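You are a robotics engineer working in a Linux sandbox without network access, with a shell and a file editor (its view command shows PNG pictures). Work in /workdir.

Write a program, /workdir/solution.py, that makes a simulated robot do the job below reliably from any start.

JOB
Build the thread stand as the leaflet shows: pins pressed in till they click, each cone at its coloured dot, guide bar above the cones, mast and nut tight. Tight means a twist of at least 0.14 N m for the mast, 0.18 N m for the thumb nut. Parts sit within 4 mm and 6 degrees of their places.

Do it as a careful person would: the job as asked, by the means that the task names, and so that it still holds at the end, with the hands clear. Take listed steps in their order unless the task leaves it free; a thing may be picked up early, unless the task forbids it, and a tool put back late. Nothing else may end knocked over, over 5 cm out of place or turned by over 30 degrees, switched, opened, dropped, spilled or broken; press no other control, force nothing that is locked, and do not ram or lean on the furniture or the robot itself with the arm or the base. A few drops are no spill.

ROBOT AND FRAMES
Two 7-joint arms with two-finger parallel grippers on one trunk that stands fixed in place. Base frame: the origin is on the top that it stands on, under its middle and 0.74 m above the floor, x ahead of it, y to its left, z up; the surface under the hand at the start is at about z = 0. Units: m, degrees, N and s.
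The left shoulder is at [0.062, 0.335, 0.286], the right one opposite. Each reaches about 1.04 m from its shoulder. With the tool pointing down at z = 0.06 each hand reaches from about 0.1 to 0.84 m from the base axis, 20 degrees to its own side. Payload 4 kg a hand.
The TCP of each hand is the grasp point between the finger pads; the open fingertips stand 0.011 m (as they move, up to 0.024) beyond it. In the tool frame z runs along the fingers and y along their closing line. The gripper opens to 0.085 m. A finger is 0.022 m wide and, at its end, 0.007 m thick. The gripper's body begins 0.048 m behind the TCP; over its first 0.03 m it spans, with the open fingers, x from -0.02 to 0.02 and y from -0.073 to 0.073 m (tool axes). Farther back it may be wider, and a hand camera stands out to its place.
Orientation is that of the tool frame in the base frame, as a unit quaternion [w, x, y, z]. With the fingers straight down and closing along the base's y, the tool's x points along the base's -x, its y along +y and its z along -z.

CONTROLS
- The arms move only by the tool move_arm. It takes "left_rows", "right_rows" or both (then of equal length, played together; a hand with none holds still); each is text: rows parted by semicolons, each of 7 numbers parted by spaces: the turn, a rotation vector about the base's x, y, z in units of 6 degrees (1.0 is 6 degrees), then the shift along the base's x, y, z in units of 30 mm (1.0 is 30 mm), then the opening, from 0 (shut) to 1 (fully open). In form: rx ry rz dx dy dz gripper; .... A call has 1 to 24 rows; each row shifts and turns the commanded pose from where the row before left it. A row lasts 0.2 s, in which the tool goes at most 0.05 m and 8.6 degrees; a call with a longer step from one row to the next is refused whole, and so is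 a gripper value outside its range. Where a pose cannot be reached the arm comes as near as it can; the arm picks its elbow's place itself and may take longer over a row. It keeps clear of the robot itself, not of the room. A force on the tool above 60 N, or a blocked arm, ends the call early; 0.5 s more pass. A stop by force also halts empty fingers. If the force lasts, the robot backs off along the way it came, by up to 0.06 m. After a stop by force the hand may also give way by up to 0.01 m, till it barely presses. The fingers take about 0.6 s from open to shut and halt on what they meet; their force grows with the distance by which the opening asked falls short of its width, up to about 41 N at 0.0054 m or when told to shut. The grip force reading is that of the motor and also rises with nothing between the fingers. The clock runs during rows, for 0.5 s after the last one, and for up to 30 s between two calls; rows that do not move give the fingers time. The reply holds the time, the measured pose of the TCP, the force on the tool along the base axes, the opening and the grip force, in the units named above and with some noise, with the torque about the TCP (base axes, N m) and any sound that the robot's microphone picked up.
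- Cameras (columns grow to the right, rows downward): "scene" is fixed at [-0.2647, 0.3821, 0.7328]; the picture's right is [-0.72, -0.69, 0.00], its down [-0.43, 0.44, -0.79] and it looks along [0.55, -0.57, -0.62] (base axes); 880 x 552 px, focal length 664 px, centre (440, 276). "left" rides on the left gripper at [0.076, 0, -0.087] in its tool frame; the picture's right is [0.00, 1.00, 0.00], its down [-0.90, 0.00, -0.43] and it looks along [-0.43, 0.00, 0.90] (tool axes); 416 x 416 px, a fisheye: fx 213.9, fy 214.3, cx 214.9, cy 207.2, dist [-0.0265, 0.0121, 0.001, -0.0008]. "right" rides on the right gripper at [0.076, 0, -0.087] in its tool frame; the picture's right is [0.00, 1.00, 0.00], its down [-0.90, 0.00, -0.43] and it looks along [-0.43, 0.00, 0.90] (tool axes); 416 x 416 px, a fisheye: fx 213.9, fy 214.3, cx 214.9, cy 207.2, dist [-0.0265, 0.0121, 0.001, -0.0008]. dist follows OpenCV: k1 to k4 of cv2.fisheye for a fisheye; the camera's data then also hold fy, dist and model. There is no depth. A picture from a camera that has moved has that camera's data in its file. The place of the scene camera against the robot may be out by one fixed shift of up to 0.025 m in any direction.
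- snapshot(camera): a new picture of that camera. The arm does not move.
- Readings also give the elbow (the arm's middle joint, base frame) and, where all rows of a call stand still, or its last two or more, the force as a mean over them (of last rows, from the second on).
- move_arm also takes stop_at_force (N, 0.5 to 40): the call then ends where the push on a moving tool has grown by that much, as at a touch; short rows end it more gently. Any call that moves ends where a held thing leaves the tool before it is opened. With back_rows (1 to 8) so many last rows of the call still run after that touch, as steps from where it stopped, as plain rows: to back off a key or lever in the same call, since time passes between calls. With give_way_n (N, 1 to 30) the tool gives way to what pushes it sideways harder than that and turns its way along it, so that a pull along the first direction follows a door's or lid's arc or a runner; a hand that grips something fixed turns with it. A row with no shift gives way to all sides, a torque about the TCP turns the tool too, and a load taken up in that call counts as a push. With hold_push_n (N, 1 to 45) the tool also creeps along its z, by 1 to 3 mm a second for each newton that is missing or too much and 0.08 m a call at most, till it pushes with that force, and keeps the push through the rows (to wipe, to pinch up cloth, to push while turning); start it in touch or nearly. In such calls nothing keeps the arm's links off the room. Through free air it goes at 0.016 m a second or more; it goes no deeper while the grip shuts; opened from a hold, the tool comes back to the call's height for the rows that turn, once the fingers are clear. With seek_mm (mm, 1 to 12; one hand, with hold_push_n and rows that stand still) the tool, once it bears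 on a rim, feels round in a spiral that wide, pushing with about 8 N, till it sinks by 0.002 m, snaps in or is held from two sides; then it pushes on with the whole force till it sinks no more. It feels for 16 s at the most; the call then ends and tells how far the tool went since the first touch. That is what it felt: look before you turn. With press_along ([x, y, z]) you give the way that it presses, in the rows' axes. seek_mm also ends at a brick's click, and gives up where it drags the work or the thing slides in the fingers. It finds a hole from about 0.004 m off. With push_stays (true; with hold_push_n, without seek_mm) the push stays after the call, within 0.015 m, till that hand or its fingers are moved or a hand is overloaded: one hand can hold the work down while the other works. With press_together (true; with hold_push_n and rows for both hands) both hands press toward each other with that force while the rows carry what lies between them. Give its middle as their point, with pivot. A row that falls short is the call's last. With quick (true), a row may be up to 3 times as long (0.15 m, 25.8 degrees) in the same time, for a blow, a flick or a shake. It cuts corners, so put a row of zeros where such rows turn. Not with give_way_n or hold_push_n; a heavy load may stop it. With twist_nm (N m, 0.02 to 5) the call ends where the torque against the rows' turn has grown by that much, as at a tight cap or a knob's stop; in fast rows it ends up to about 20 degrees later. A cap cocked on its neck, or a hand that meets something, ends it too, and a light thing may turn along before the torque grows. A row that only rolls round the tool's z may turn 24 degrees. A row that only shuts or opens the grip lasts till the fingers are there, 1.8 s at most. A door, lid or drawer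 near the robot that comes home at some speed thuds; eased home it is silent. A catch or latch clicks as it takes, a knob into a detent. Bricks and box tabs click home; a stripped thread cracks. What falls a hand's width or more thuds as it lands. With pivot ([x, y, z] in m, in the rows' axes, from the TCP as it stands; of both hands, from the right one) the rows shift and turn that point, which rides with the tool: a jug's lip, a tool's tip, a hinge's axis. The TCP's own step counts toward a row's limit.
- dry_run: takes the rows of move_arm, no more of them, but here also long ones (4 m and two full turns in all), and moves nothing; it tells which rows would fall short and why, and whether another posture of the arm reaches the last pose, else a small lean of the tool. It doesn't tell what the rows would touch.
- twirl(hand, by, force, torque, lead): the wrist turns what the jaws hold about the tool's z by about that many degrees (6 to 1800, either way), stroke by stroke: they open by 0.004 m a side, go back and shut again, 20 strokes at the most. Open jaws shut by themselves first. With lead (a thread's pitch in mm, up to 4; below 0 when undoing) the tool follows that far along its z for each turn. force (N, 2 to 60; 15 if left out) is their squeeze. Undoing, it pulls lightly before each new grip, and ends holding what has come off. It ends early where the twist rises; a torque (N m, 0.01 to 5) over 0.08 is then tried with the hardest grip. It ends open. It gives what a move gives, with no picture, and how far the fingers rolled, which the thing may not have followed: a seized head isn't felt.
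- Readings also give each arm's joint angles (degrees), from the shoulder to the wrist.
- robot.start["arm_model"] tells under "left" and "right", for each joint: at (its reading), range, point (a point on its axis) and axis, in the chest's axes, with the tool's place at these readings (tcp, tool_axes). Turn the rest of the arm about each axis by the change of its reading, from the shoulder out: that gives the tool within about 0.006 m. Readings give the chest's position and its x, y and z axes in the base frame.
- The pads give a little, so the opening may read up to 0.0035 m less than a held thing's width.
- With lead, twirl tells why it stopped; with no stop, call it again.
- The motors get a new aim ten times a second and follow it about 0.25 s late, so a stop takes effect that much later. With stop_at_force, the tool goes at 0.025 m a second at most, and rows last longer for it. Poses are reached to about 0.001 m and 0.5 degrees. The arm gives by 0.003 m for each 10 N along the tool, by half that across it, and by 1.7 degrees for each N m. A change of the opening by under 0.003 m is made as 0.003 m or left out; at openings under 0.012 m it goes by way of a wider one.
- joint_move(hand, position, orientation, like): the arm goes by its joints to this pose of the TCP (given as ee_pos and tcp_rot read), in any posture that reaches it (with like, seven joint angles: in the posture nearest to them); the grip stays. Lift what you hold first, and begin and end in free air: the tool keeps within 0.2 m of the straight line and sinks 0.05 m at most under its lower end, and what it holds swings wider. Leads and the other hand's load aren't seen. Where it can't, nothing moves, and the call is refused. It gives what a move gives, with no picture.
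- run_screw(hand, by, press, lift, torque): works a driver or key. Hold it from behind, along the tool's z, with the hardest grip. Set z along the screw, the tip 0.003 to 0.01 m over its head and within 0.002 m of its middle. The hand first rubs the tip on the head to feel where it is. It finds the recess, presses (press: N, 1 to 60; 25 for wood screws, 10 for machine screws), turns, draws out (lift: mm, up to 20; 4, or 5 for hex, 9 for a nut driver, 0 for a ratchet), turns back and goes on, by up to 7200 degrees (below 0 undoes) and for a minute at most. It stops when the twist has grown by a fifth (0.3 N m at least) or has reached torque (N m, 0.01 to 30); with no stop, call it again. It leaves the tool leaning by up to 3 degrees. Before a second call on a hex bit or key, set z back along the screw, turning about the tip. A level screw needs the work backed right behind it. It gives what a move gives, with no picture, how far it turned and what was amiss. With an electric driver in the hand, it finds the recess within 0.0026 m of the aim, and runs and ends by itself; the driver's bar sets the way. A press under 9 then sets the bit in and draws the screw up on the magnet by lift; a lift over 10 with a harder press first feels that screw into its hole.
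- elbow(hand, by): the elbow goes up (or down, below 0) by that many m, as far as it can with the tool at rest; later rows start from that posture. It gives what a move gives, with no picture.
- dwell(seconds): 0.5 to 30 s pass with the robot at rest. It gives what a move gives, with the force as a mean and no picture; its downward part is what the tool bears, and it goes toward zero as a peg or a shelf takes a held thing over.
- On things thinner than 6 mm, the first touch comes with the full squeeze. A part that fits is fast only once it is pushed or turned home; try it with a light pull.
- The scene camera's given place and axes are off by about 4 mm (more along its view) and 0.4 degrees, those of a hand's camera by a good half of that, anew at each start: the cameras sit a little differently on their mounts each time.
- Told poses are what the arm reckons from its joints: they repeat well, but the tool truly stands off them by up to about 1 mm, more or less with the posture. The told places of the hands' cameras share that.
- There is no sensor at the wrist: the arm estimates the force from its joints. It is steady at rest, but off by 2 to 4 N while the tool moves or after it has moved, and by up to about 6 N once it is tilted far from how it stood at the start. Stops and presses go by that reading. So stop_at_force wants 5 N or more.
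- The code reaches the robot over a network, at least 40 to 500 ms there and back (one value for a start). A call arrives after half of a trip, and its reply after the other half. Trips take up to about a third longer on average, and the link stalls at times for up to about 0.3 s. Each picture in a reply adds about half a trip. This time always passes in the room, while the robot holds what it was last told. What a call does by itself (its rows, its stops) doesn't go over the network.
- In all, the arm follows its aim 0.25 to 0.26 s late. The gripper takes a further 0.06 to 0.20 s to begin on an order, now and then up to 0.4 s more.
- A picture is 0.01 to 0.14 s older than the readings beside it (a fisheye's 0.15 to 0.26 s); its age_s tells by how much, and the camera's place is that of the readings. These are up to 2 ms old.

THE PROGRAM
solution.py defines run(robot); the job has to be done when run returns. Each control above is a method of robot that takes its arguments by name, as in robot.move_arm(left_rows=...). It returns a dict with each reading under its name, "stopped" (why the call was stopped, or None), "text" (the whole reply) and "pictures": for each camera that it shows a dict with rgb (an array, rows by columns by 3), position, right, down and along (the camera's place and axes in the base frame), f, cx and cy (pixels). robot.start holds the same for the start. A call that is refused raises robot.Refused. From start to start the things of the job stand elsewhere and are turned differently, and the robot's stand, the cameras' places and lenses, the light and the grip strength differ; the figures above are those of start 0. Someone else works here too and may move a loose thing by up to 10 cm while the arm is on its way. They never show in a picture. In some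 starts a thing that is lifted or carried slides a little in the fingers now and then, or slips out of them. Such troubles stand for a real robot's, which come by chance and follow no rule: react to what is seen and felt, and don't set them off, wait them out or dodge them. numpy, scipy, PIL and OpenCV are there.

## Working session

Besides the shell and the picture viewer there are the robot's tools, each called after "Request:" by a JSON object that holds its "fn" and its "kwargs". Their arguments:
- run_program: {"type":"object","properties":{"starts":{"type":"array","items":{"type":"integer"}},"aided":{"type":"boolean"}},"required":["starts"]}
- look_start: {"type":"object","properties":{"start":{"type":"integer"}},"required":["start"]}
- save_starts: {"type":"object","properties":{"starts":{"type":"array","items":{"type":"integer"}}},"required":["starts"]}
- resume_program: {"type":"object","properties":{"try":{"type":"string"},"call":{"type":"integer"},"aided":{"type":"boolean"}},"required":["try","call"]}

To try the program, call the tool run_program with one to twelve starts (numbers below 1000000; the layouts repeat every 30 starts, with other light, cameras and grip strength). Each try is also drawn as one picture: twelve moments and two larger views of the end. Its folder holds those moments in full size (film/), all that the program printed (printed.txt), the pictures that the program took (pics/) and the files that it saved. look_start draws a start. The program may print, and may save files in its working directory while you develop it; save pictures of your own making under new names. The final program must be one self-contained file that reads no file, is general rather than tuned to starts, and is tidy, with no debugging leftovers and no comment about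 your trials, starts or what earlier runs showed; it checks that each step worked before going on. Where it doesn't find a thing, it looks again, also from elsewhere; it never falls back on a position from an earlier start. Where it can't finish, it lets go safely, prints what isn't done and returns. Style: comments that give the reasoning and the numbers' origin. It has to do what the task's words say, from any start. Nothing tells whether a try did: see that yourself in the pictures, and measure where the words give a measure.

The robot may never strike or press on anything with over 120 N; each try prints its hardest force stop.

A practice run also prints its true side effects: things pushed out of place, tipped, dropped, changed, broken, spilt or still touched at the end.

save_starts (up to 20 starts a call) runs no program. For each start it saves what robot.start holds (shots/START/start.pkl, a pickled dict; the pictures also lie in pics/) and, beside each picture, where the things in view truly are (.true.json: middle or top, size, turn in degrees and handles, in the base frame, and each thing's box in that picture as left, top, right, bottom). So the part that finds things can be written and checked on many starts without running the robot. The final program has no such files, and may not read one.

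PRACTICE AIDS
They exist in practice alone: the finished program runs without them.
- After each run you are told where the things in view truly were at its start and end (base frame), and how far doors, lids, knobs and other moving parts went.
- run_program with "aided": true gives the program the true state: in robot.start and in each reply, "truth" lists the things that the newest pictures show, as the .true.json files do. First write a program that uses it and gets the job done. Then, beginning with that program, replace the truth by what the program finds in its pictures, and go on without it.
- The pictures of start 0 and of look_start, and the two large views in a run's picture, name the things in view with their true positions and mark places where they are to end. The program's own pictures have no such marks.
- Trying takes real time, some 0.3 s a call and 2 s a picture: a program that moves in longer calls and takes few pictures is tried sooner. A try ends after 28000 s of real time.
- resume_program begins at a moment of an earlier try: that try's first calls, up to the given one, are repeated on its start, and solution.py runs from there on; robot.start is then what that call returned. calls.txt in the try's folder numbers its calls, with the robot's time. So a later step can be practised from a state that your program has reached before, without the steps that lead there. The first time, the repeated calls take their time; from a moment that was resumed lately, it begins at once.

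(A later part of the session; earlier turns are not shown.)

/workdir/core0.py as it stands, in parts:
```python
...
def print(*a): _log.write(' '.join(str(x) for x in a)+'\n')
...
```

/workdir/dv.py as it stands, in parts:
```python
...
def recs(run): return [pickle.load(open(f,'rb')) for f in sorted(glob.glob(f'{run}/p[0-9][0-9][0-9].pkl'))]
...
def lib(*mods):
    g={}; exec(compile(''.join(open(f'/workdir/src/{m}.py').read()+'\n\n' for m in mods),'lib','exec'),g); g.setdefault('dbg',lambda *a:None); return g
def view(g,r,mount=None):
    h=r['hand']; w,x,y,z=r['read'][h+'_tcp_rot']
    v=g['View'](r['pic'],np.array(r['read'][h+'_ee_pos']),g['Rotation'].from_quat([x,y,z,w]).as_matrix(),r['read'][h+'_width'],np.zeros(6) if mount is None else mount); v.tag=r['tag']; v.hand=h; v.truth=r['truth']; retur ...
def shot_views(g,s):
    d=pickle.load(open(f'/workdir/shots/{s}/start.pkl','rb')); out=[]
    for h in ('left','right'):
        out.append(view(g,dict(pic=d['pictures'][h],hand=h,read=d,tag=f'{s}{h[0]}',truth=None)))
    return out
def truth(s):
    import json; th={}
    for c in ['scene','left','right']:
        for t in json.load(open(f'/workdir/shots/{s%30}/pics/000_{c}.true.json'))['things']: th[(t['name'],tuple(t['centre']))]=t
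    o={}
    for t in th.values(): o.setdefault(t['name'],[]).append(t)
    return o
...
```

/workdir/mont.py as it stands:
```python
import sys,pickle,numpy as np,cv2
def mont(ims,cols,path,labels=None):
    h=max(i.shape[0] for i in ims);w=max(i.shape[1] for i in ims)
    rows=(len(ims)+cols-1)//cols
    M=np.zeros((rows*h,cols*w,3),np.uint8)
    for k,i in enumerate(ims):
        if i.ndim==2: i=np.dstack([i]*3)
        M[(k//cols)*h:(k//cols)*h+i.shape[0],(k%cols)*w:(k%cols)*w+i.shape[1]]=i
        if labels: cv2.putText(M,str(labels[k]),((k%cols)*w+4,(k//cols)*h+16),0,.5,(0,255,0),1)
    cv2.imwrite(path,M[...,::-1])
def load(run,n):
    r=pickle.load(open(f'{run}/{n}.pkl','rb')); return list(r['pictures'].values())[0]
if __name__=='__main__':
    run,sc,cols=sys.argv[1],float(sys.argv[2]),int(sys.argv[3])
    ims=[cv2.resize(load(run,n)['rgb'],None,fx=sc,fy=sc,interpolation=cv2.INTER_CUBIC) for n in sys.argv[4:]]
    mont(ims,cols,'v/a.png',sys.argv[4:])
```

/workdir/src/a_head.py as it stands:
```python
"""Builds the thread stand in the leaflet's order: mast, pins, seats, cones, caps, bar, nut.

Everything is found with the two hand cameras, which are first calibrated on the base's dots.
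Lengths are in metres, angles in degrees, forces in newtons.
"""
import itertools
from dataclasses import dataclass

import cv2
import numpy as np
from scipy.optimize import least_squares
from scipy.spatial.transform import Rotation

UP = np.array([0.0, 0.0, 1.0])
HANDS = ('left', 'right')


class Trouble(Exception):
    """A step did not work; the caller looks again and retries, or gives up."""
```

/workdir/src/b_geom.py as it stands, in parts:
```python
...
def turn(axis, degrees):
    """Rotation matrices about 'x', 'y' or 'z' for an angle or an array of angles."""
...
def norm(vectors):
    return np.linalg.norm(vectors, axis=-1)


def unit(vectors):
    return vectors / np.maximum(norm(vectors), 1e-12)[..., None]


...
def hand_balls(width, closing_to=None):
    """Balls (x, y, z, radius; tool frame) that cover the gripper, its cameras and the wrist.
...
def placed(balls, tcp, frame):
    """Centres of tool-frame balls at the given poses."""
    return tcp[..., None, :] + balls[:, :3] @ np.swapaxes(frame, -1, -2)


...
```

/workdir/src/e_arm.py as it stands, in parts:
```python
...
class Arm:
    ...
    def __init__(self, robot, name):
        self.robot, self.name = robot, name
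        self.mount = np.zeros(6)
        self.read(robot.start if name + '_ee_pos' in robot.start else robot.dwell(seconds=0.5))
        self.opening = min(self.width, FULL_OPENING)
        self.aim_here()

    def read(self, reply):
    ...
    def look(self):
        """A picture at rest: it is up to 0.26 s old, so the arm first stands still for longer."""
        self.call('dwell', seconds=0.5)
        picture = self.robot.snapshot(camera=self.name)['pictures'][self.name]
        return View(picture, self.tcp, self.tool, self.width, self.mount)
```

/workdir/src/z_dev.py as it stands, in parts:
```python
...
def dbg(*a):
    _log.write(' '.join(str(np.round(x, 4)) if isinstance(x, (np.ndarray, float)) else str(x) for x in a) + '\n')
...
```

```bash
cd /workdir; cat > src/c_view.py <<'E'
# ---------------------------------------------------------------- pictures

# Colours as log ratios to the table's wood, which takes out light and colour cast:
# (green, red over green, blue over green). Measured on the parts in the hand cameras' pictures.
COLOURS = {'wood': (0, 0, 0), 'white': (0.55, -0.21, 0.26), 'grey': (0, -0.18, 0.22),
           'black': (-0.9, -0.19, 0.22), 'purple': (-0.2, 0.04, 0.6), 'red': (-1.1, 0.8, -0.05),
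           'yellow': (-0.3, 0.08, -0.9), 'green': (-0.6, -0.53, -0.3), 'blue': (-0.9, -0.37, 0.62)}
CAMERA_IN_TOOL = np.array([0.076, 0, -0.087])
LENS_CIRCLE = 222        # pixels from the centre; beyond it the fisheye's picture is black


def sample(image, pixels):
    """Interpolated values of an image at pixels of any shape."""
    flat = pixels.reshape(-1, 2).astype(np.float32)
    rows = np.resize(flat, (len(flat) // 1000 + 1, 1000, 2))    # remap wants a map under 32768 wide
    values = cv2.remap(image, rows, None, cv2.INTER_LINEAR)
    return values.reshape((-1,) + image.shape[2:])[:len(flat)].reshape(pixels.shape[:-1] + image.shape[2:])


def table_grid(low, high, step):
    """Points at z = 0, in rows along x and columns along y."""
    x, y = np.meshgrid(np.arange(low[0], high[0], step), np.arange(low[1], high[1], step), indexing='ij')
    return np.stack([x, y, np.zeros_like(x)], -1)


class Camera:
    """What is learnt about a hand's camera: how it sits on its mount, and how it shows the wood."""

    def __init__(self):
        self.mount = np.zeros(6)
        self.wood = None


class View:
    """One picture of a hand's fisheye camera, with the pose and opening of that hand."""

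    def __init__(self, camera, picture, tcp, tool, width):
        self.camera, self.rgb = camera, picture['rgb']
        self.tcp, self.tool, self.width = tcp, tool, width
        self.focal = np.array([picture['f'], picture['fy']])
        self.middle = np.array([picture['cx'], picture['cy']])
        self.dist = np.asarray(picture['dist'])
        self.told_place = np.asarray(picture['position'], float)
        axes = np.column_stack([picture['right'], picture['down'], picture['along']])
        self.told_axes = Rotation.from_matrix(axes).as_matrix()
        self.set_mount(camera.mount)

    def set_mount(self, mount):
        """Corrects the told camera pose by a shift and a rotation vector in the camera's axes."""
        self.place = self.told_place + self.told_axes @ mount[:3]
        self.axes = self.told_axes @ Rotation.from_rotvec(mount[3:]).as_matrix()

    def stretch(self, angle):
        square, k = angle * angle, self.dist
        return 1 + square * (k[0] + square * (k[1] + square * (k[2] + square * k[3])))

    def project(self, points):
        local = (points - self.place) @ self.axes
        off_axis = np.maximum(np.hypot(local[..., 0], local[..., 1]), 1e-9)
        angle = np.minimum(np.arctan2(off_axis, local[..., 2]), 1.5)
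        scale = angle * self.stretch(angle) / off_axis
        return local[..., :2] * scale[..., None] * self.focal + self.middle

    def ray(self, pixels):
        flat = (np.asarray(pixels, float) - self.middle) / self.focal
        angle = radius = np.maximum(norm(flat), 1e-9)
        for _ in range(4):
            angle = radius / self.stretch(angle)
        sideways = flat * (np.sin(angle) / radius)[..., None]
        return np.concatenate([sideways, np.cos(angle)[..., None]], -1) @ self.axes.T

    @cached_property
    def free_depth(self):
        """For each pixel, how far its ray goes before it meets the gripper; 0 outside the lens."""
        pixels = np.dstack(np.meshgrid(np.arange(self.rgb.shape[1]), np.arange(self.rgb.shape[0])))
        rays = self.ray(pixels)
        balls = hand_balls(self.width)
        balls = balls[balls[:, 2] > -0.09]
        depth = np.full(pixels.shape[:2], 9.0, np.float32)
        for centre, radius in zip(placed(balls, self.tcp, self.tool) - self.place, balls[:, 3]):
            along = rays @ centre
            chord = (radius + 0.0015) ** 2 - (centre @ centre - along ** 2)
            hit = (chord > 0) & (along > 0)
            depth[hit] = np.minimum(depth[hit], along[hit] - np.sqrt(chord[hit]))
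        depth[norm(pixels - self.middle) > LENS_CIRCLE] = 0
        depth[:3] = depth[-3:] = depth[:, :3] = depth[:, -3:] = 0
        return depth

    def shows(self, points):
        return sample(self.free_depth, self.project(points)) > norm(points - self.place)

    def table_pixels(self):
        """Pixels of the table in front of the robot, most of which are bare wood."""
        points = table_grid((0.08, -0.45), (0.45, 0.25), 0.01)
        return sample(self.rgb, self.project(points[self.shows(points)]))

    @cached_property
    def tones(self):
        """The picture in the terms of COLOURS."""
        logs = np.log((cv2.GaussianBlur(self.rgb.astype(np.float32), (0, 0), 0.7) + 1) / (self.camera.wood + 1))
        return np.dstack([logs[..., 1], logs[..., 0] - logs[..., 1], logs[..., 2] - logs[..., 1]]).astype(np.float32)

    @cached_property
    def colours(self):
        """For each name in COLOURS, how likely each pixel has that colour."""
        # A channel that the wood already clips says nothing. Shadow darkens by up to 0.9 (log).
        trust = self.camera.wood[[0, 2]] < 240
        costs = []
        for name, (light, *tint) in COLOURS.items():
            brighter = self.tones[..., 0] - light
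            shade = {'wood': 0.6, 'white': 0.25, 'grey': 0.25}.get(name, 0.45)
            cost = (brighter / np.where(brighter > 0, 0.25, shade)) ** 2
            spread = 0.07 + 0.2 * norm(tint)
            costs.append(cost + ((self.tones[..., 1:] - tint) ** 2) @ trust / spread ** 2 + 4 * np.log(spread))
        odds = np.exp((np.min(costs, 0) - costs) / 2)
        return dict(zip(COLOURS, (odds / odds.sum(0)).astype(np.float32)))

    @cached_property
    def slopes(self):
        """Each channel's gradient along the columns and the rows, in units of the wood's brightness."""
        image = cv2.GaussianBlur(self.rgb / self.camera.wood, (0, 0), 0.8).astype(np.float32)
        return [cv2.Sobel(image, -1, *order, ksize=1, scale=0.5) for order in ((1, 0), (0, 1))]
E
sed -i 's/^from dataclasses import dataclass/from dataclasses import dataclass\nfrom functools import cached_property/' src/a_head.py
sed -i 's/self.mount = np.zeros(6)/self.camera = Camera()/; s/return View(picture, self.tcp, self.tool, self.width, self.mount)/return View(self.camera, picture, self.tcp, self.tool, self.width)/' src/e_arm.py
python3 - <<'E'
s=open('/workdir/dv.py').read()
i=s.index('def view('); j=s.index('def shot_views')
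s=s[:i]+'''def view(g,r,cam=None):
    h=r['hand']; w,x,y,z=r['read'][h+'_tcp_rot']; own=cam is None; cam=cam or g['Camera']()
    v=g['View'](cam,r['pic'],np.array(r['read'][h+'_ee_pos']),g['Rotation'].from_quat([x,y,z,w]).as_matrix(),r['read'][h+'_width']); v.tag=r['tag']; v.hand=h; v.truth=r['truth']
    if own: cam.wood=np.median(v.table_pixels(),0)
    return v
def run_views(g,run):
    cams={h:g['Camera']() for h in ('left','right')}; V=[view(g,r,cams[r['hand']]) for r in recs(run)]
    for h,c in cams.items():
        px=[v.table_pixels() for v in V if v.hand==h and v.tag=='survey']
        if px: c.wood=np.median(np.concatenate(px),0)
    return V,cams
PAL={'wood':(190,140,80),'white':(255,255,255),'grey':(130,130,130),'black':(0,0,0),'purple':(160,0,200),'red':(255,0,0),'yellow':(255,255,0),'green':(0,200,0),'blue':(0,60,255)}
def classes(v): return (sum(v.colours[k][...,None]*np.array(c) for k,c in PAL.items())*np.where(v.free_depth>1,1,.35)[...,None]).astype(np.uint8)
'''+s[j:]
open('/workdir/dv.py','w').write(s)
E
python3 - <<'E'
from dv import *
g=lib('a_head','b_geom','c_view'); ims=[]
for s in (1,22):
    V,cams=run_views(g,f'runs/012_start{s}')
    for v in V:
        P=np.array([[.22,.0,0],[.24,.0,0],[.23,-.01,0]]) if s==1 else np.array([[.22,-.05,0],[.23,-.04,0]])
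        if v.shows(P).all(): print(s,v.hand,v.tag,g['sample'](v.rgb,v.project(P)).mean(0).round(), v.rgb[380:400,190:240].mean((0,1)).round(),end=';')
    print()
    ims+=[classes(V[k]) for k in (0,1,12,15)]
for s in (11,18,29,43): ims.append(classes(shot_views(g,s)[s==11]))
mont(ims,4,'v/a.png')
E
```

```text
1 right survey [149. 116.  74.] [32. 30. 26.];1 right survey [168. 132.  85.] [35. 31. 27.];1 right cal0.27 [160. 126.  81.] [27. 25. 22.];1 right cal0.27 [154. 123.  80.] [20. 18. 15.];1 right cal0.27 [154. 123.  79.] [28. 25. 22.];1 right cal0.27 [134. 105.  66.] [26. 23. 19.];1 right cal0.13 [152. 120.  76.] [29. 25. 20.];1 right cal0.13 [160. 128.  83.] [21. 18. 14.];1 right cal0.13 [149. 116.  74.] [22. 18. 14.];1 left survey [203. 157. 106.] [46. 40. 35.];1 left survey [201. 154. 100.] [40. 35. 30.];1 left survey [201. 158. 111.] [35. 31. 26.];
22 right survey [152. 124.  83.] [30. 29. 26.];22 right survey [144. 118.  79.] [34. 33. 31.];22 right survey [159. 132.  88.] [30. 28. 25.];22 right mast [148. 123.  84.] [23. 21. 18.];22 right cal0.27 [156. 128.  86.] [23. 21. 18.];22 right cal0.27 [144. 120.  81.] [21. 19. 17.];22 right cal0.27 [152. 126.  84.] [28. 26. 24.];22 right cal0.27 [148. 124.  82.] [26. 23. 20.];22 right cal0.13 [149. 123.  81.] [24. 21. 17.];22 right cal0.13 [174. 144.  98.] [29. 27. 23.];22 right cal0.13 [149. 125.  83.] [22. 20. 16.];22 right cal0.13 [164. 137.  92.] [22. 19. 15.];22 left survey [255. 132.  42.] [143.  30.   8.];22 left survey [254. 110.  31.] [112.  21.   5.];22 left survey [254. 126.  40.] [113.  21.   4.];22 left pin [255. 130.  46.] [120.  23.   5.];
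```

View /workdir/v/a.png

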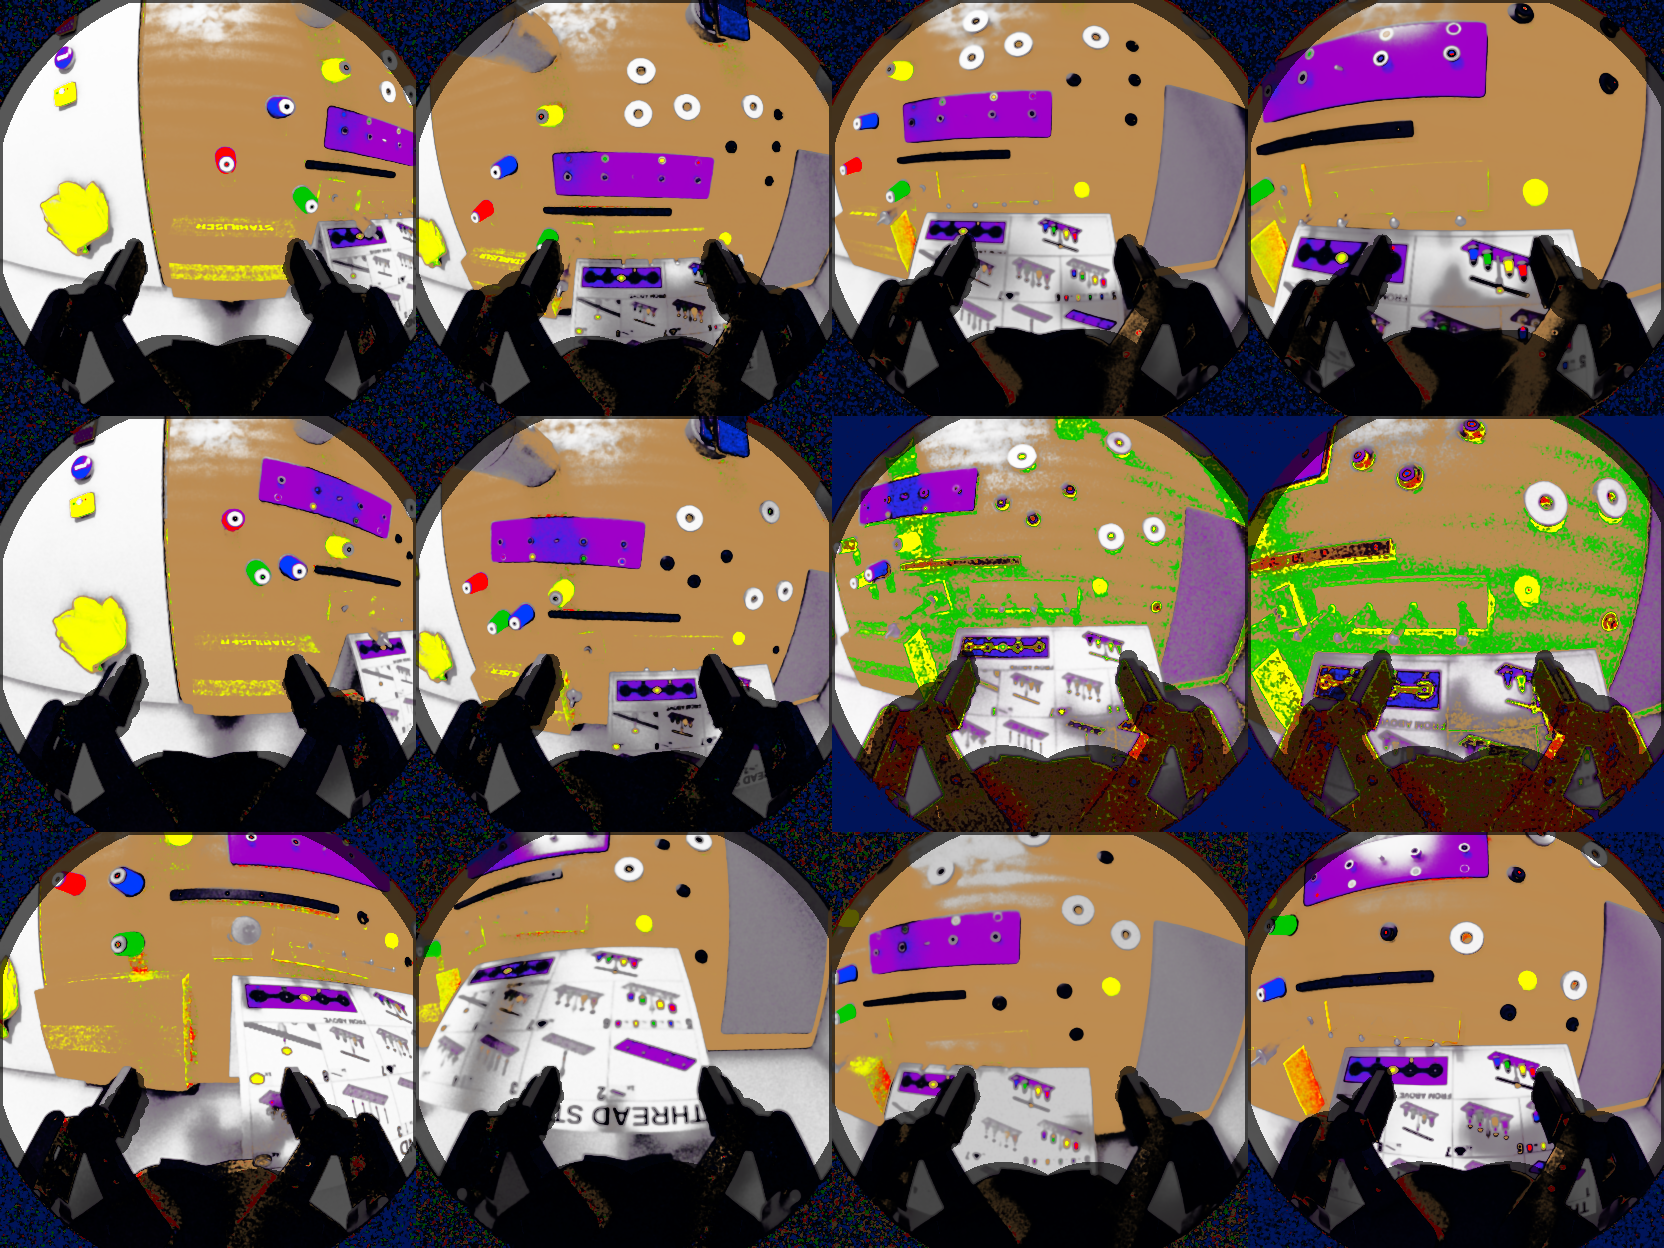

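```bash
cd /workdir; python3 - <<'E'
s=open('src/c_view.py').read()
i=s.index('    def table_pixels'); j=s.index('    @cached_property\n    def slopes')
s=s[:i]+'''    def table_pixels(self):
        """Pixels of the table in front of the robot, most of which are bare wood."""
        points = table_grid((0.08, -0.45), (0.45, 0.25), 0.01)
        return sample(self.rgb, self.project(points[self.shows(points)]))

    @cached_property
    def colours(self):
        """For each name in COLOURS, how likely each pixel has that colour."""
        image = cv2.GaussianBlur(self.rgb.astype(np.float32), (0, 0), 0.7) + 1
        logs, grain = np.log(image), (1.5 / image[..., ::2]) ** 2
        costs = []
        for name, (light, red, blue) in COLOURS.items():
            plain = np.float32(np.log(self.camera.wood + 1) + light + [red, 0, blue])
            brighter = logs[..., 1] - np.where(image[..., 1] > 250, np.minimum(plain[1], logs[..., 1]), plain[1])
            brighter[image[..., 1] > 250] = np.maximum(brighter, 0)[image[..., 1] > 250]
            # Shadow darkens a pixel but keeps its tint, as far as no channel is clipped.
            error = logs - np.minimum(plain + brighter[..., None], np.float32(np.log(256)))
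            shadow = {'wood': 0.6, 'white': 0.25, 'grey': 0.25}.get(name, 0.45)
            variance = np.float32(0.07 + 0.2 * np.hypot(red, blue)) ** 2 + grain
            tint = (error[..., ::2] - error[..., 1:2]) ** 2 / variance + np.log(variance)
            costs.append((brighter / np.where(brighter > 0, 0.25, shadow)) ** 2 + tint.sum(-1))
        odds = np.exp((np.min(costs, 0) - costs) / 2)
        return dict(zip(COLOURS, (odds / odds.sum(0)).astype(np.float32)))

'''+s[j:]
s=s.replace("""            brighter = logs[..., 1] - np.where(image[..., 1] > 250, np.minimum(plain[1], logs[..., 1]), plain[1])
            brighter[image[..., 1] > 250] = np.maximum(brighter, 0)[image[..., 1] > 250]
""","""            brighter = logs[..., 1] - plain[1]
            brighter[(image[..., 1] > 250) & (brighter < 0)] = 0
""")
s=s.replace('''        self.wood = None
''','''        self.wood = None

    def learn_wood(self, views):
        self.wood = np.median(np.concatenate([view.table_pixels() for view in views]), 0).astype(float)
        # Where a channel clips on the wood, its level follows from the gripper's neutral palm.
        palm = np.mean([view.rgb[375:405, 180:250] for view in views], (0, 1, 2))
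        _, red, blue = COLOURS['black']
        from_palm = self.wood[1] * palm / palm[1] * np.exp([-red, 0, -blue])
        self.wood = np.where(self.wood > 245, np.maximum(from_palm, self.wood), self.wood)
''')
s=s.replace("LENS_CIRCLE = 222 ","LENS_CIRCLE = 228 ")
open('src/c_view.py','w').write(s)
s=open('dv.py').read()
s=s.replace("cam.wood=np.median(v.table_pixels(),0)","cam.learn_wood([v])").replace("px=[v.table_pixels() for v in V","px=[v for v in V").replace("c.wood=np.median(np.concatenate(px),0)","c.learn_wood(px)")
open('dv.py','w').write(s)
E
cat > src/d_fit.py <<'E'
# ---------------------------------------------------------------- fitting edges

EDGE_POINTS = 8          # points to an edge


def circle_edges(radius, height, arcs=4, centre=(0, 0)):
    """A level circle as arcs; an edge is an array of points x (place, direction) x 3."""
    angle = (np.arange(arcs * EDGE_POINTS) + 0.5) * 2 * np.pi / (arcs * EDGE_POINTS)
    cos, sin = np.cos(angle), np.sin(angle)
    places = np.column_stack([centre[0] + radius * cos, centre[1] + radius * sin, height + 0 * cos])
    return np.stack([places, np.column_stack([-sin, cos, 0 * cos])], 1).reshape(arcs, EDGE_POINTS, 2, 3)


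def line_edges(start, end, pieces=1):
    start, end = np.asarray(start, float), np.asarray(end, float)
    share = (np.arange(pieces * EDGE_POINTS)[:, None] + 0.5) / (pieces * EDGE_POINTS)
    places = start + share * (end - start)
    return np.stack([places, unit(end - start) + 0 * places], 1).reshape(pieces, EDGE_POINTS, 2, 3)


def moved_edges(edges, origin, frame):
    edges = edges @ frame.T
    edges[:, :, 0] += origin
    return edges


def edge_scorer(view, edges, hidden=False):
    """A function that rates how well the picture has these edges at other places.

    An edge counts by the mean colour step across it, whatever its sign. The square root keeps one
    strong edge from outweighing the rest. It takes the edges' points as (trials x edges x points x 3).
    """
    points, directions = edges[:, :, 0], edges[:, :, 1]
    along = unit(view.project(points + 1e-4 * directions) - view.project(points))
    weight = (view.shows(points) & ~hidden) / EDGE_POINTS
    across = [(along[..., 1] * weight)[..., None], (-along[..., 0] * weight)[..., None]]

    def score(trials):
        pixels = view.project(trials)
        step = sum(sample(slope, pixels) * normal for slope, normal in zip(view.slopes, across))
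        return np.sqrt(norm(step.sum(-2)) * weight.sum(-1)).sum(-1) / max(weight.sum(), 1)
    return score


def climb(score, spans, steps):
    """The best offsets within +-spans on a grid of these steps, refined to a ninth of a step."""
    spans, steps = np.asarray(spans, float), np.asarray(steps, float)
    best = np.zeros(len(spans))
    for _ in range(3):
        axes = [np.arange(-count, count + 1) * step for count, step in zip(np.round(spans / steps), steps)]
        trials = best + np.stack(np.meshgrid(*axes), -1).reshape(-1, len(spans))
        scores = np.concatenate([score(part) for part in np.array_split(trials, len(trials) // 500 + 1)])
        best = trials[scores.argmax()]
        spans, steps = np.where(spans > 0, steps * 2 / 3, 0), steps / 3
    return best, scores.max()


def fit_shift(views, edges, span):
    """The level shift that best lays these edges onto the pictures, and its score."""
    scorers = [edge_scorer(view, edges) for view in views]
    step = min(norm(edges[0, 0, 0] - view.place) / view.focal[0] for view in views)

    def score(shifts):
        trials = edges[:, :, 0] + np.pad(shifts, ((0, 0), (0, 1)))[:, None, None]
        return np.mean([scorer(trials) for scorer in scorers], 0)
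    shift, best = climb(score, [span] * 2, [step] * 2)
    return np.append(shift, 0), best


# ---------------------------------------------------------------- calibrating a camera

def dot_edges(centre):
    return np.concatenate([circle_edges(radius, BASE_TOP, 2, centre) for radius in DOT_RADII])


def calibrate(camera, stations, base_xy, base_yaw):
    """Finds the camera's mount from the base's dots; returns the pixel residual and the base's pose.

    A station is a list of views that differ only by the last joint's roll, so they share the
    arm's own small error of up to 1 mm, which is solved for alongside.
    """
    sightings = []
    dots = np.array([[along, DOT_SIDE, BASE_TOP] for along in SOCKETS])
    for number, views in enumerate(stations):
        for view, dot in itertools.product(views, dots):
            guess = turn('z', base_yaw) @ dot + [*base_xy, 0]
            rim = dot_edges(guess)[:, :, 0]
            if view.shows(rim).all() and norm(guess - view.place) < 0.48:
                shift, score = fit_shift([view], dot_edges(guess), 0.008)
                sightings.append((number, view, dot, view.project(guess + shift)))
    if len(sightings) < 12:
        raise Trouble('too few dots in view to calibrate the camera')

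    def residuals(unknowns):
        mount, pose, errors = unknowns[:6], unknowns[6:9], unknowns[9:].reshape(-1, 4)
        misses = []
        for number, view, dot, pixel in sightings:
            view.set_mount(mount)
            point = turn('z', pose[2] + errors[number, 3]) @ dot + [*pose[:2], 0] + errors[number, :3]
            misses.append((view.project(point) - pixel) / 0.2)
        # The priors are the stated sizes of the errors: mount 2.5 mm and 0.3 degrees.
        priors = [mount / np.repeat([0.0025, 0.005], 3), (errors / [5e-4, 5e-4, 5e-4, 0.1]).ravel()]
        return np.concatenate(misses + priors)
    start = np.r_[camera.mount, base_xy, base_yaw, np.zeros(4 * len(stations))]
    fit = least_squares(residuals, start, loss='soft_l1', x_scale='jac')
    camera.mount = fit.x[:6]
    misses = norm(residuals(fit.x)[:2 * len(sightings)].reshape(-1, 2)) * 0.2
    dbg('calib', len(sightings), 'miss', np.percentile(misses, [50, 90, 100]).round(2), 'mount', (fit.x[:3] * 1000).round(2), np.degrees(fit.x[3:6]).round(2), 'base', fit.x[6:9], 'err', (fit.x[9:].reshape(-1, 4)[:, :3] * 1000).round(1).tolist())  # dev
    return np.median(misses), fit.x[6:8], fit.x[8]
E
cat > /tmp/cal.py <<'E'
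import sys,time; sys.path.insert(0,'/workdir')
from dv import *
g=lib('a_head','b_geom','c_view','d_fit'); g['dbg']=print
g.update(BASE_TOP=.016,DOT_RADII=(.0055,.0075),DOT_SIDE=-.03,SOCKETS=(-.1225,-.0525,.0525,.1225))
for s in (1,2,22):
    V,cams=run_views(g,f'runs/012_start{s}'); b=truth(s)['thread stand base'][0]; print(b['centre'],b['yaw'])
    R=[v for v in V if v.hand=='right']
    t=time.time()
    for st in ([[v for v in R if v.tag=='cal0.27'],[v for v in R if v.tag=='cal0.13']]+[[v] for v in R if v.tag=='survey'],[[v for v in R if v.tag=='cal0.27']],[[v for v in R if v.tag=='cal0.13']]):
        try: g['calibrate'](cams['right'],st,b['centre'][:2],b['yaw'])
        except g['Trouble'] as e: print(e)
    print(time.time()-t)
E
python3 /tmp/cal.py
```

```text
[0.319, -0.148, 0.015] -92.0
calib 41 miss [0.17 0.37 1.41] mount [-0.58  1.24  2.49] [-0.17 -0.09  0.25] base [  0.31625013  -0.14851011 -92.08875136] err [[0.1, -0.3, -0.4], [0.5, -0.0, 0.6], [-0.1, 0.5, 0.3], [-0.0, -0.1, -0.1], [-0.4, 0.0, -0.1]]
calib 16 miss [0.2  0.8  1.32] mount [-0.23  2.71  2.4 ] [ 0.04 -0.08 -0.03] base [  0.31644287  -0.14868407 -91.86530913] err [[-0.0, 0.0, 0.0]]
calib 16 miss [0.15 0.38 0.47] mount [-0.75  1.4   3.07] [-0.07 -0.03 -0.  ] base [  0.31675697  -0.14844103 -91.82467336] err [[-0.0, 0.0, 0.1]]
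0.6878798007965088
[0.213, 0.018, 0.015] 64.0
calib 37 miss [0.33 0.92 1.28] mount [ 2.19  2.28 -4.79] [ 0.08 -0.1   0.16] base [2.15104623e-01 1.77647521e-02 6.42484874e+01] err [[-0.1, 0.4, -0.1], [-0.2, 0.8, 0.6], [-0.0, -0.0, 0.0], [0.2, -0.9, -0.2], [0.0, -0.4, -0.2]]
calib 16 miss [0.55 0.83 1.06] mount [ 1.91  2.52 -5.12] [ 0.11 -0.   -0.03] base [2.15097693e-01 1.76766414e-02 6.43775754e+01] err [[-0.0, -0.0, -0.1]]
calib 14 miss [0.2  0.57 0.73] mount [ 2.78  0.75 -4.03] [-0.2  -0.2  -0.12] base [2.14987998e-01 1.86857333e-02 6.43625999e+01] err [[0.0, 0.0, -0.1]]
0.6222920417785645
[0.219, -0.282, 0.015] 84.0
calib 41 miss [0.34 1.18 1.87] mount [1.95 2.93 1.16] [-0.16  0.1  -0.08] base [ 0.22080764 -0.28261568 84.12788355] err [[-0.2, -0.5, -1.4], [-0.1, 0.0, 1.0], [-0.1, 1.5, 0.3], [0.4, -1.4, -0.3], [0.0, 0.5, 0.0]]
calib 16 miss [0.35 1.36 2.  ] mount [2.32 4.02 1.  ] [-0.03  0.1   0.  ] base [ 0.22069541 -0.2822572  84.02355702] err [[0.0, 0.0, -0.0]]
calib 15 miss [0.32 0.75 1.65] mount [1.81 2.6  1.96] [-0.13  0.11  0.03] base [ 0.2206293  -0.28238338 84.0819892 ] err [[-0.0, -0.0, 0.0]]
0.7076776027679443
```

```bash
cd /workdir; cat > /tmp/rect.py <<'E'
import sys,time; sys.path.insert(0,'/workdir')
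from dv import *
g=lib('a_head','b_geom','c_view','d_fit'); g['dbg']=print
g.update(BASE_TOP=.016,DOT_RADII=(.0055,.0075),DOT_SIDE=-.0323,SOCKETS=(-.1225,-.0525,.0525,.1225))
ims=[]
for s in (1,2):
    V,cams=run_views(g,f'runs/012_start{s}'); b=truth(s)['thread stand base'][0]
    R=[v for v in V if v.hand=='right']
    st=[[v for v in R if v.tag=='cal0.27'],[v for v in R if v.tag=='cal0.13']]+[[v] for v in R if v.tag=='survey']
    _,xy,yaw=g['calibrate'](cams['right'],st,b['centre'][:2],b['yaw'])
    for v in st[1][:(4 if s==1 else 1)]:
        G=g['table_grid']((-.05,-.17),(.05,.17),.00025)[...,[1,0,2]]@g['turn']('z',yaw).T+[*xy,.016]
        ims.append(cv2.remap(v.rgb,v.project(G).astype(np.float32),None,cv2.INTER_CUBIC))
        for x in g['SOCKETS']: cv2.drawMarker(ims[-1],(int((x+.17)/.00025),int((.05-.0323)/.00025)),(0,255,255),0,10)
mont([cv2.convertScaleAbs(i[10:330],alpha=1.3) for i in ims],1,'v/a.png')
E
python3 /tmp/rect.py
```

```text
calib 41 miss [0.2  0.41 1.47] mount [-0.66  1.47  2.06] [-0.16 -0.07  0.23] base [  0.31856517  -0.14851923 -92.06715612] err [[0.1, -0.4, -0.1], [0.5, -0.1, 1.0], [-0.1, 0.6, 0.3], [0.0, 0.0, -0.5], [-0.6, -0.0, -0.3]]
calib 37 miss [0.33 0.99 5.72] mount [ 2.22  2.75 -5.5 ] [ 0.12 -0.12  0.16] base [2.13067909e-01 1.86392100e-02 6.41214629e+01] err [[0.0, 0.1, -0.6], [-0.1, 0.9, 1.3], [-0.0, -0.0, -0.0], [0.4, -0.7, -0.2], [-0.2, -0.1, -0.0]]
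```

View /workdir/v/a.png

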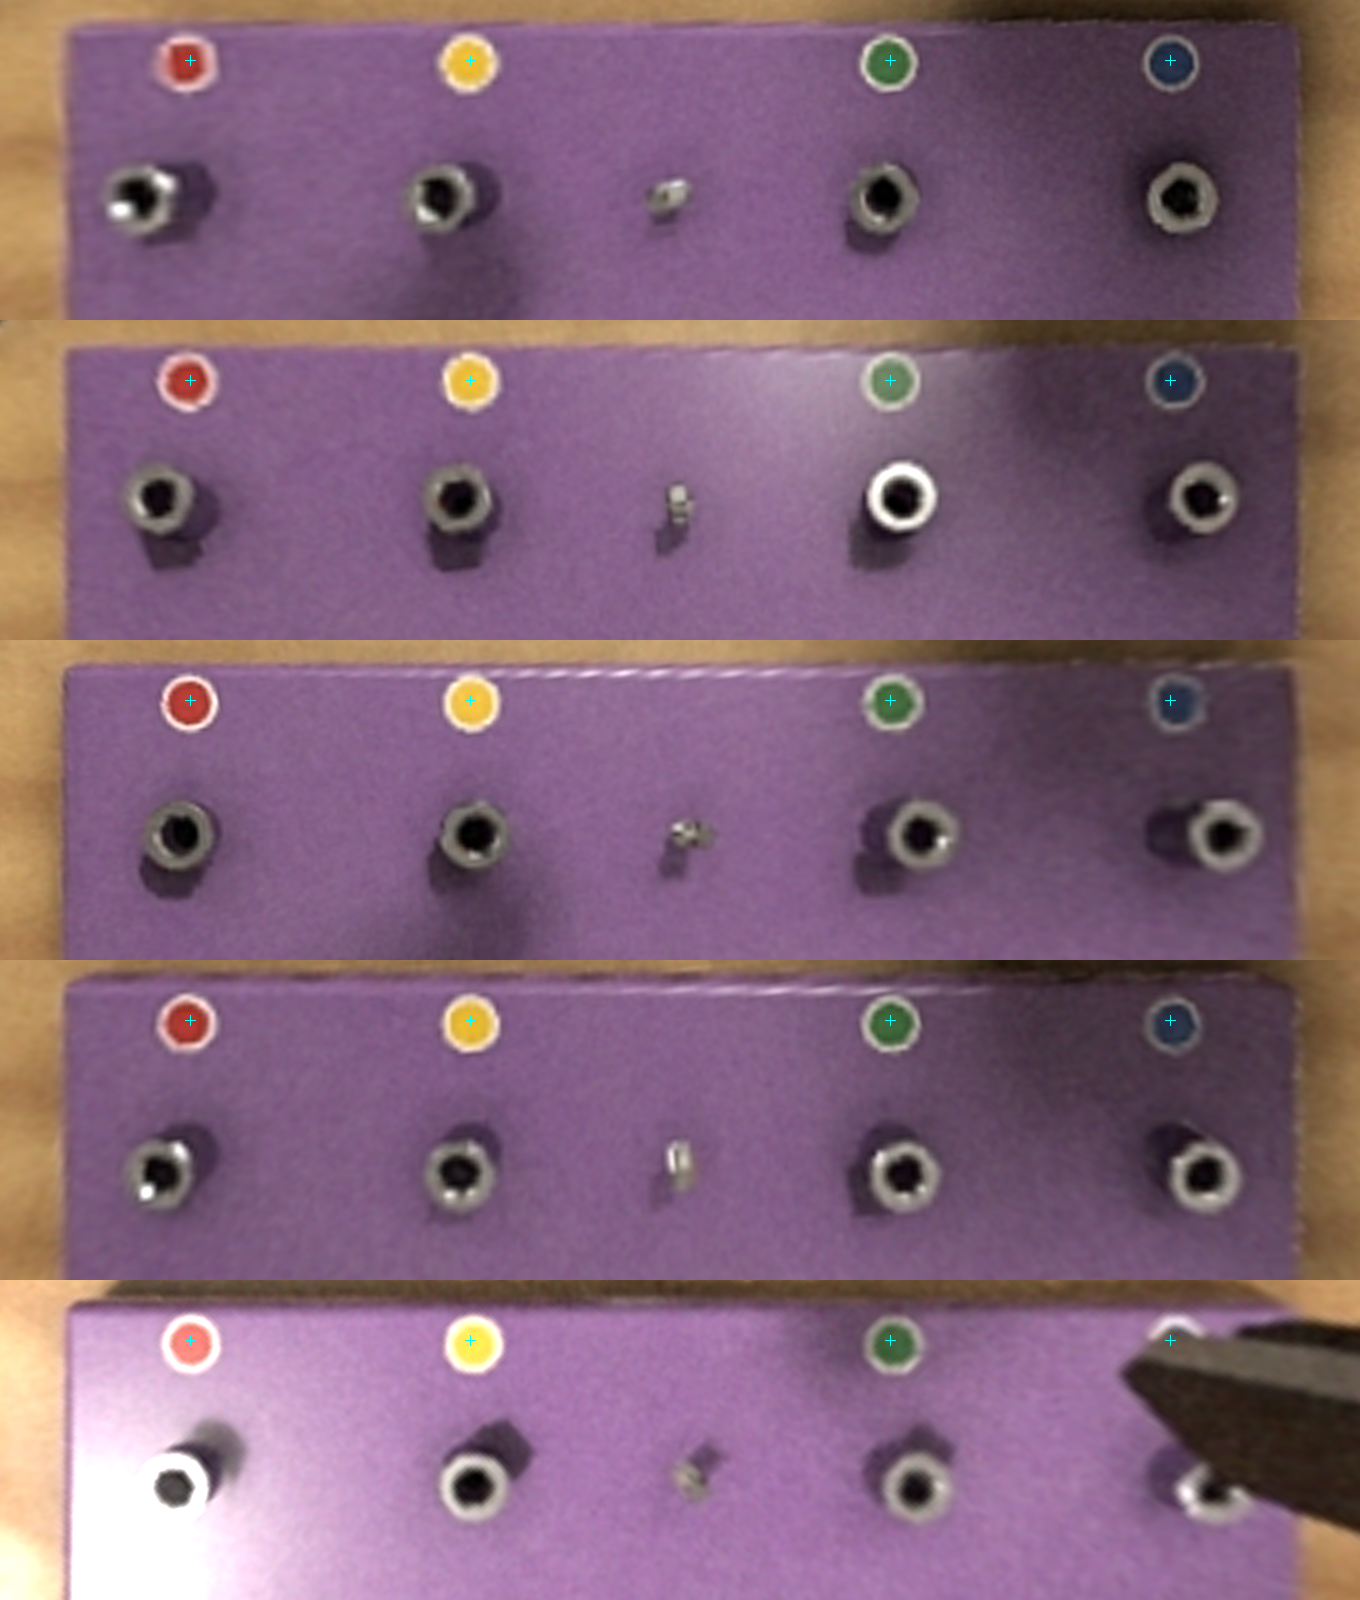

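```bash
cd /workdir; cat > /tmp/geo.py <<'E'
import sys,time; sys.path.insert(0,'/workdir')
from dv import *
g=lib('a_head','b_geom','c_view','d_fit'); g['dbg']=lambda *a:None
g.update(BASE_TOP=.016,DOT_RADII=(.005,.0074),DOT_SIDE=-.032,SOCKETS=(-.1225,-.0525,.0525,.1225))
globals().update({k:g[k] for k in ('turn','circle_edges','fit_shift','norm','least_squares')})
S=[];X0=[]
for n,s in enumerate((1,2,22)):
    V,cams=run_views(g,f'runs/012_start{s}'); b=truth(s)['thread stand base'][0]
    R=[v for v in V if v.hand=='right']
    st=[[v for v in R if v.tag=='cal0.27'],[v for v in R if v.tag=='cal0.13']]
    _,xy,yaw=g['calibrate'](cams['right'],st,b['centre'][:2],b['yaw']); X0+=[*cams['right'].mount,*xy,yaw,0,0,0]
    for k,vs in enumerate(st):
        for v in vs:
            for i,x in enumerate(g['SOCKETS']):
                for kind,p in enumerate(([x,-.032,.016],[x,0,.028])):
                    P=turn('z',yaw)@p+[*xy,0]; px=norm(P-v.place)/214; w=max(.0009,1.2*px)
                    E=np.concatenate([circle_edges(r,p[2],2,P) for r in ((.0062-w,.0062+w) if kind==0 else (.0062-max(w,.002),.0062+max(w,.002)))])
                    if v.shows(E[:,:,0]).all():
                        sh,sc=fit_shift([v],E,.004); S.append((n,k,v,i,kind,v.project(P+sh),sc))
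def res(x):
    geo=x[:6]; out=[]
    for n,k,v,i,kind,uv,sc in S:
        y=x[6+12*n:18+12*n]; v.set_mount(y[:6])
        a=[-geo[0],-geo[1],geo[1],geo[0]][i]
        p=[a,geo[2],.016] if kind==0 else [a,0,geo[3]]
        out.append((v.project(turn('z',y[8])@p+[y[6],y[7],0]+k*y[9:])-uv-geo[4:6])/.2)
    pr=[np.r_[x[6+12*n:12+12*n]/np.repeat([.0025,.005],3),x[15+12*n:18+12*n]/.0004] for n in range(3)]
    return np.concatenate(out+pr+[geo[4:6]/.01])
f=least_squares(res,np.r_[.1225,.0525,-.032,.028,0,0,X0],loss='soft_l1',x_scale='jac')
print(f.x[:6]); r=norm(res(f.x)[:2*len(S)].reshape(-1,2))*.2
for kind in (0,1):
  for k in (0,1):
    m=np.array([s[4]==kind and s[1]==k for s in S]); print(kind,k,m.sum(),np.percentile(r[m],[50,90,100]).round(2),np.percentile([s[6] for s,q in zip(S,m) if q],[0,10,50]).round(2))
for n in range(3): y=f.x[6+12*n:18+12*n]; print((y[:3]*1e3).round(2),np.degrees(y[3:6]).round(2),y[6:9].round(4),(y[9:]*1e3).round(2))
E
python3 /tmp/geo.py
```

```text
[ 1.21869255e-01  5.19649344e-02 -3.19979092e-02  2.70502249e-02
  2.54915275e-04 -9.91287033e-05]
0 0 48 [0.16 0.28 0.34] [0.38 0.43 0.54]
0 1 45 [0.22 0.47 0.56] [0.38 0.44 0.59]
1 0 48 [0.21 0.37 0.48] [0.37 0.42 0.52]
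1 1 43 [0.34 0.48 0.57] [0.48 0.5  0.59]
[-1.17  1.15  4.06] [-0.14  0.06  0.05] [  0.3184  -0.1487 -91.8027] [0.36 0.17 0.04]
[ 2.02  1.75 -2.9 ] [ 0.04 -0.03 -0.05] [2.13000e-01 1.95000e-02 6.44246e+01] [-0.05  0.03 -0.01]
[1.81 2.46 3.51] [-0.14  0.14  0.02] [ 0.2193 -0.2819 84.0854] [ 0.16 -0.22  0.13]
```

```bash
cd /workdir; python3 - <<'E'
import glob,pickle,cv2,os
from mont import mont
ims=[];lab=[]
for run in ('005','007','008','009','010'):
    for f in sorted(glob.glob(f'runs/{run}_start0/*.pkl')):
        r=pickle.load(open(f,'rb')); c,p=list(r['pictures'].items())[0]
        if c=='scene': continue
        w=r['read'][c+'_width']
        if w<.06 and w>.002: ims.append(cv2.resize(p['rgb'][130:340,120:310],None,fx=1.6,fy=1.6,interpolation=cv2.INTER_CUBIC)); lab.append(f"{run}{os.path.basename(f)[:-4]} {w:.3f} z{r['read'][c+'_ee_pos'][2]:.3f}")
print(len(ims)); mont(ims[:24],6,'v/a.png',lab)
E
```

```text
51
```

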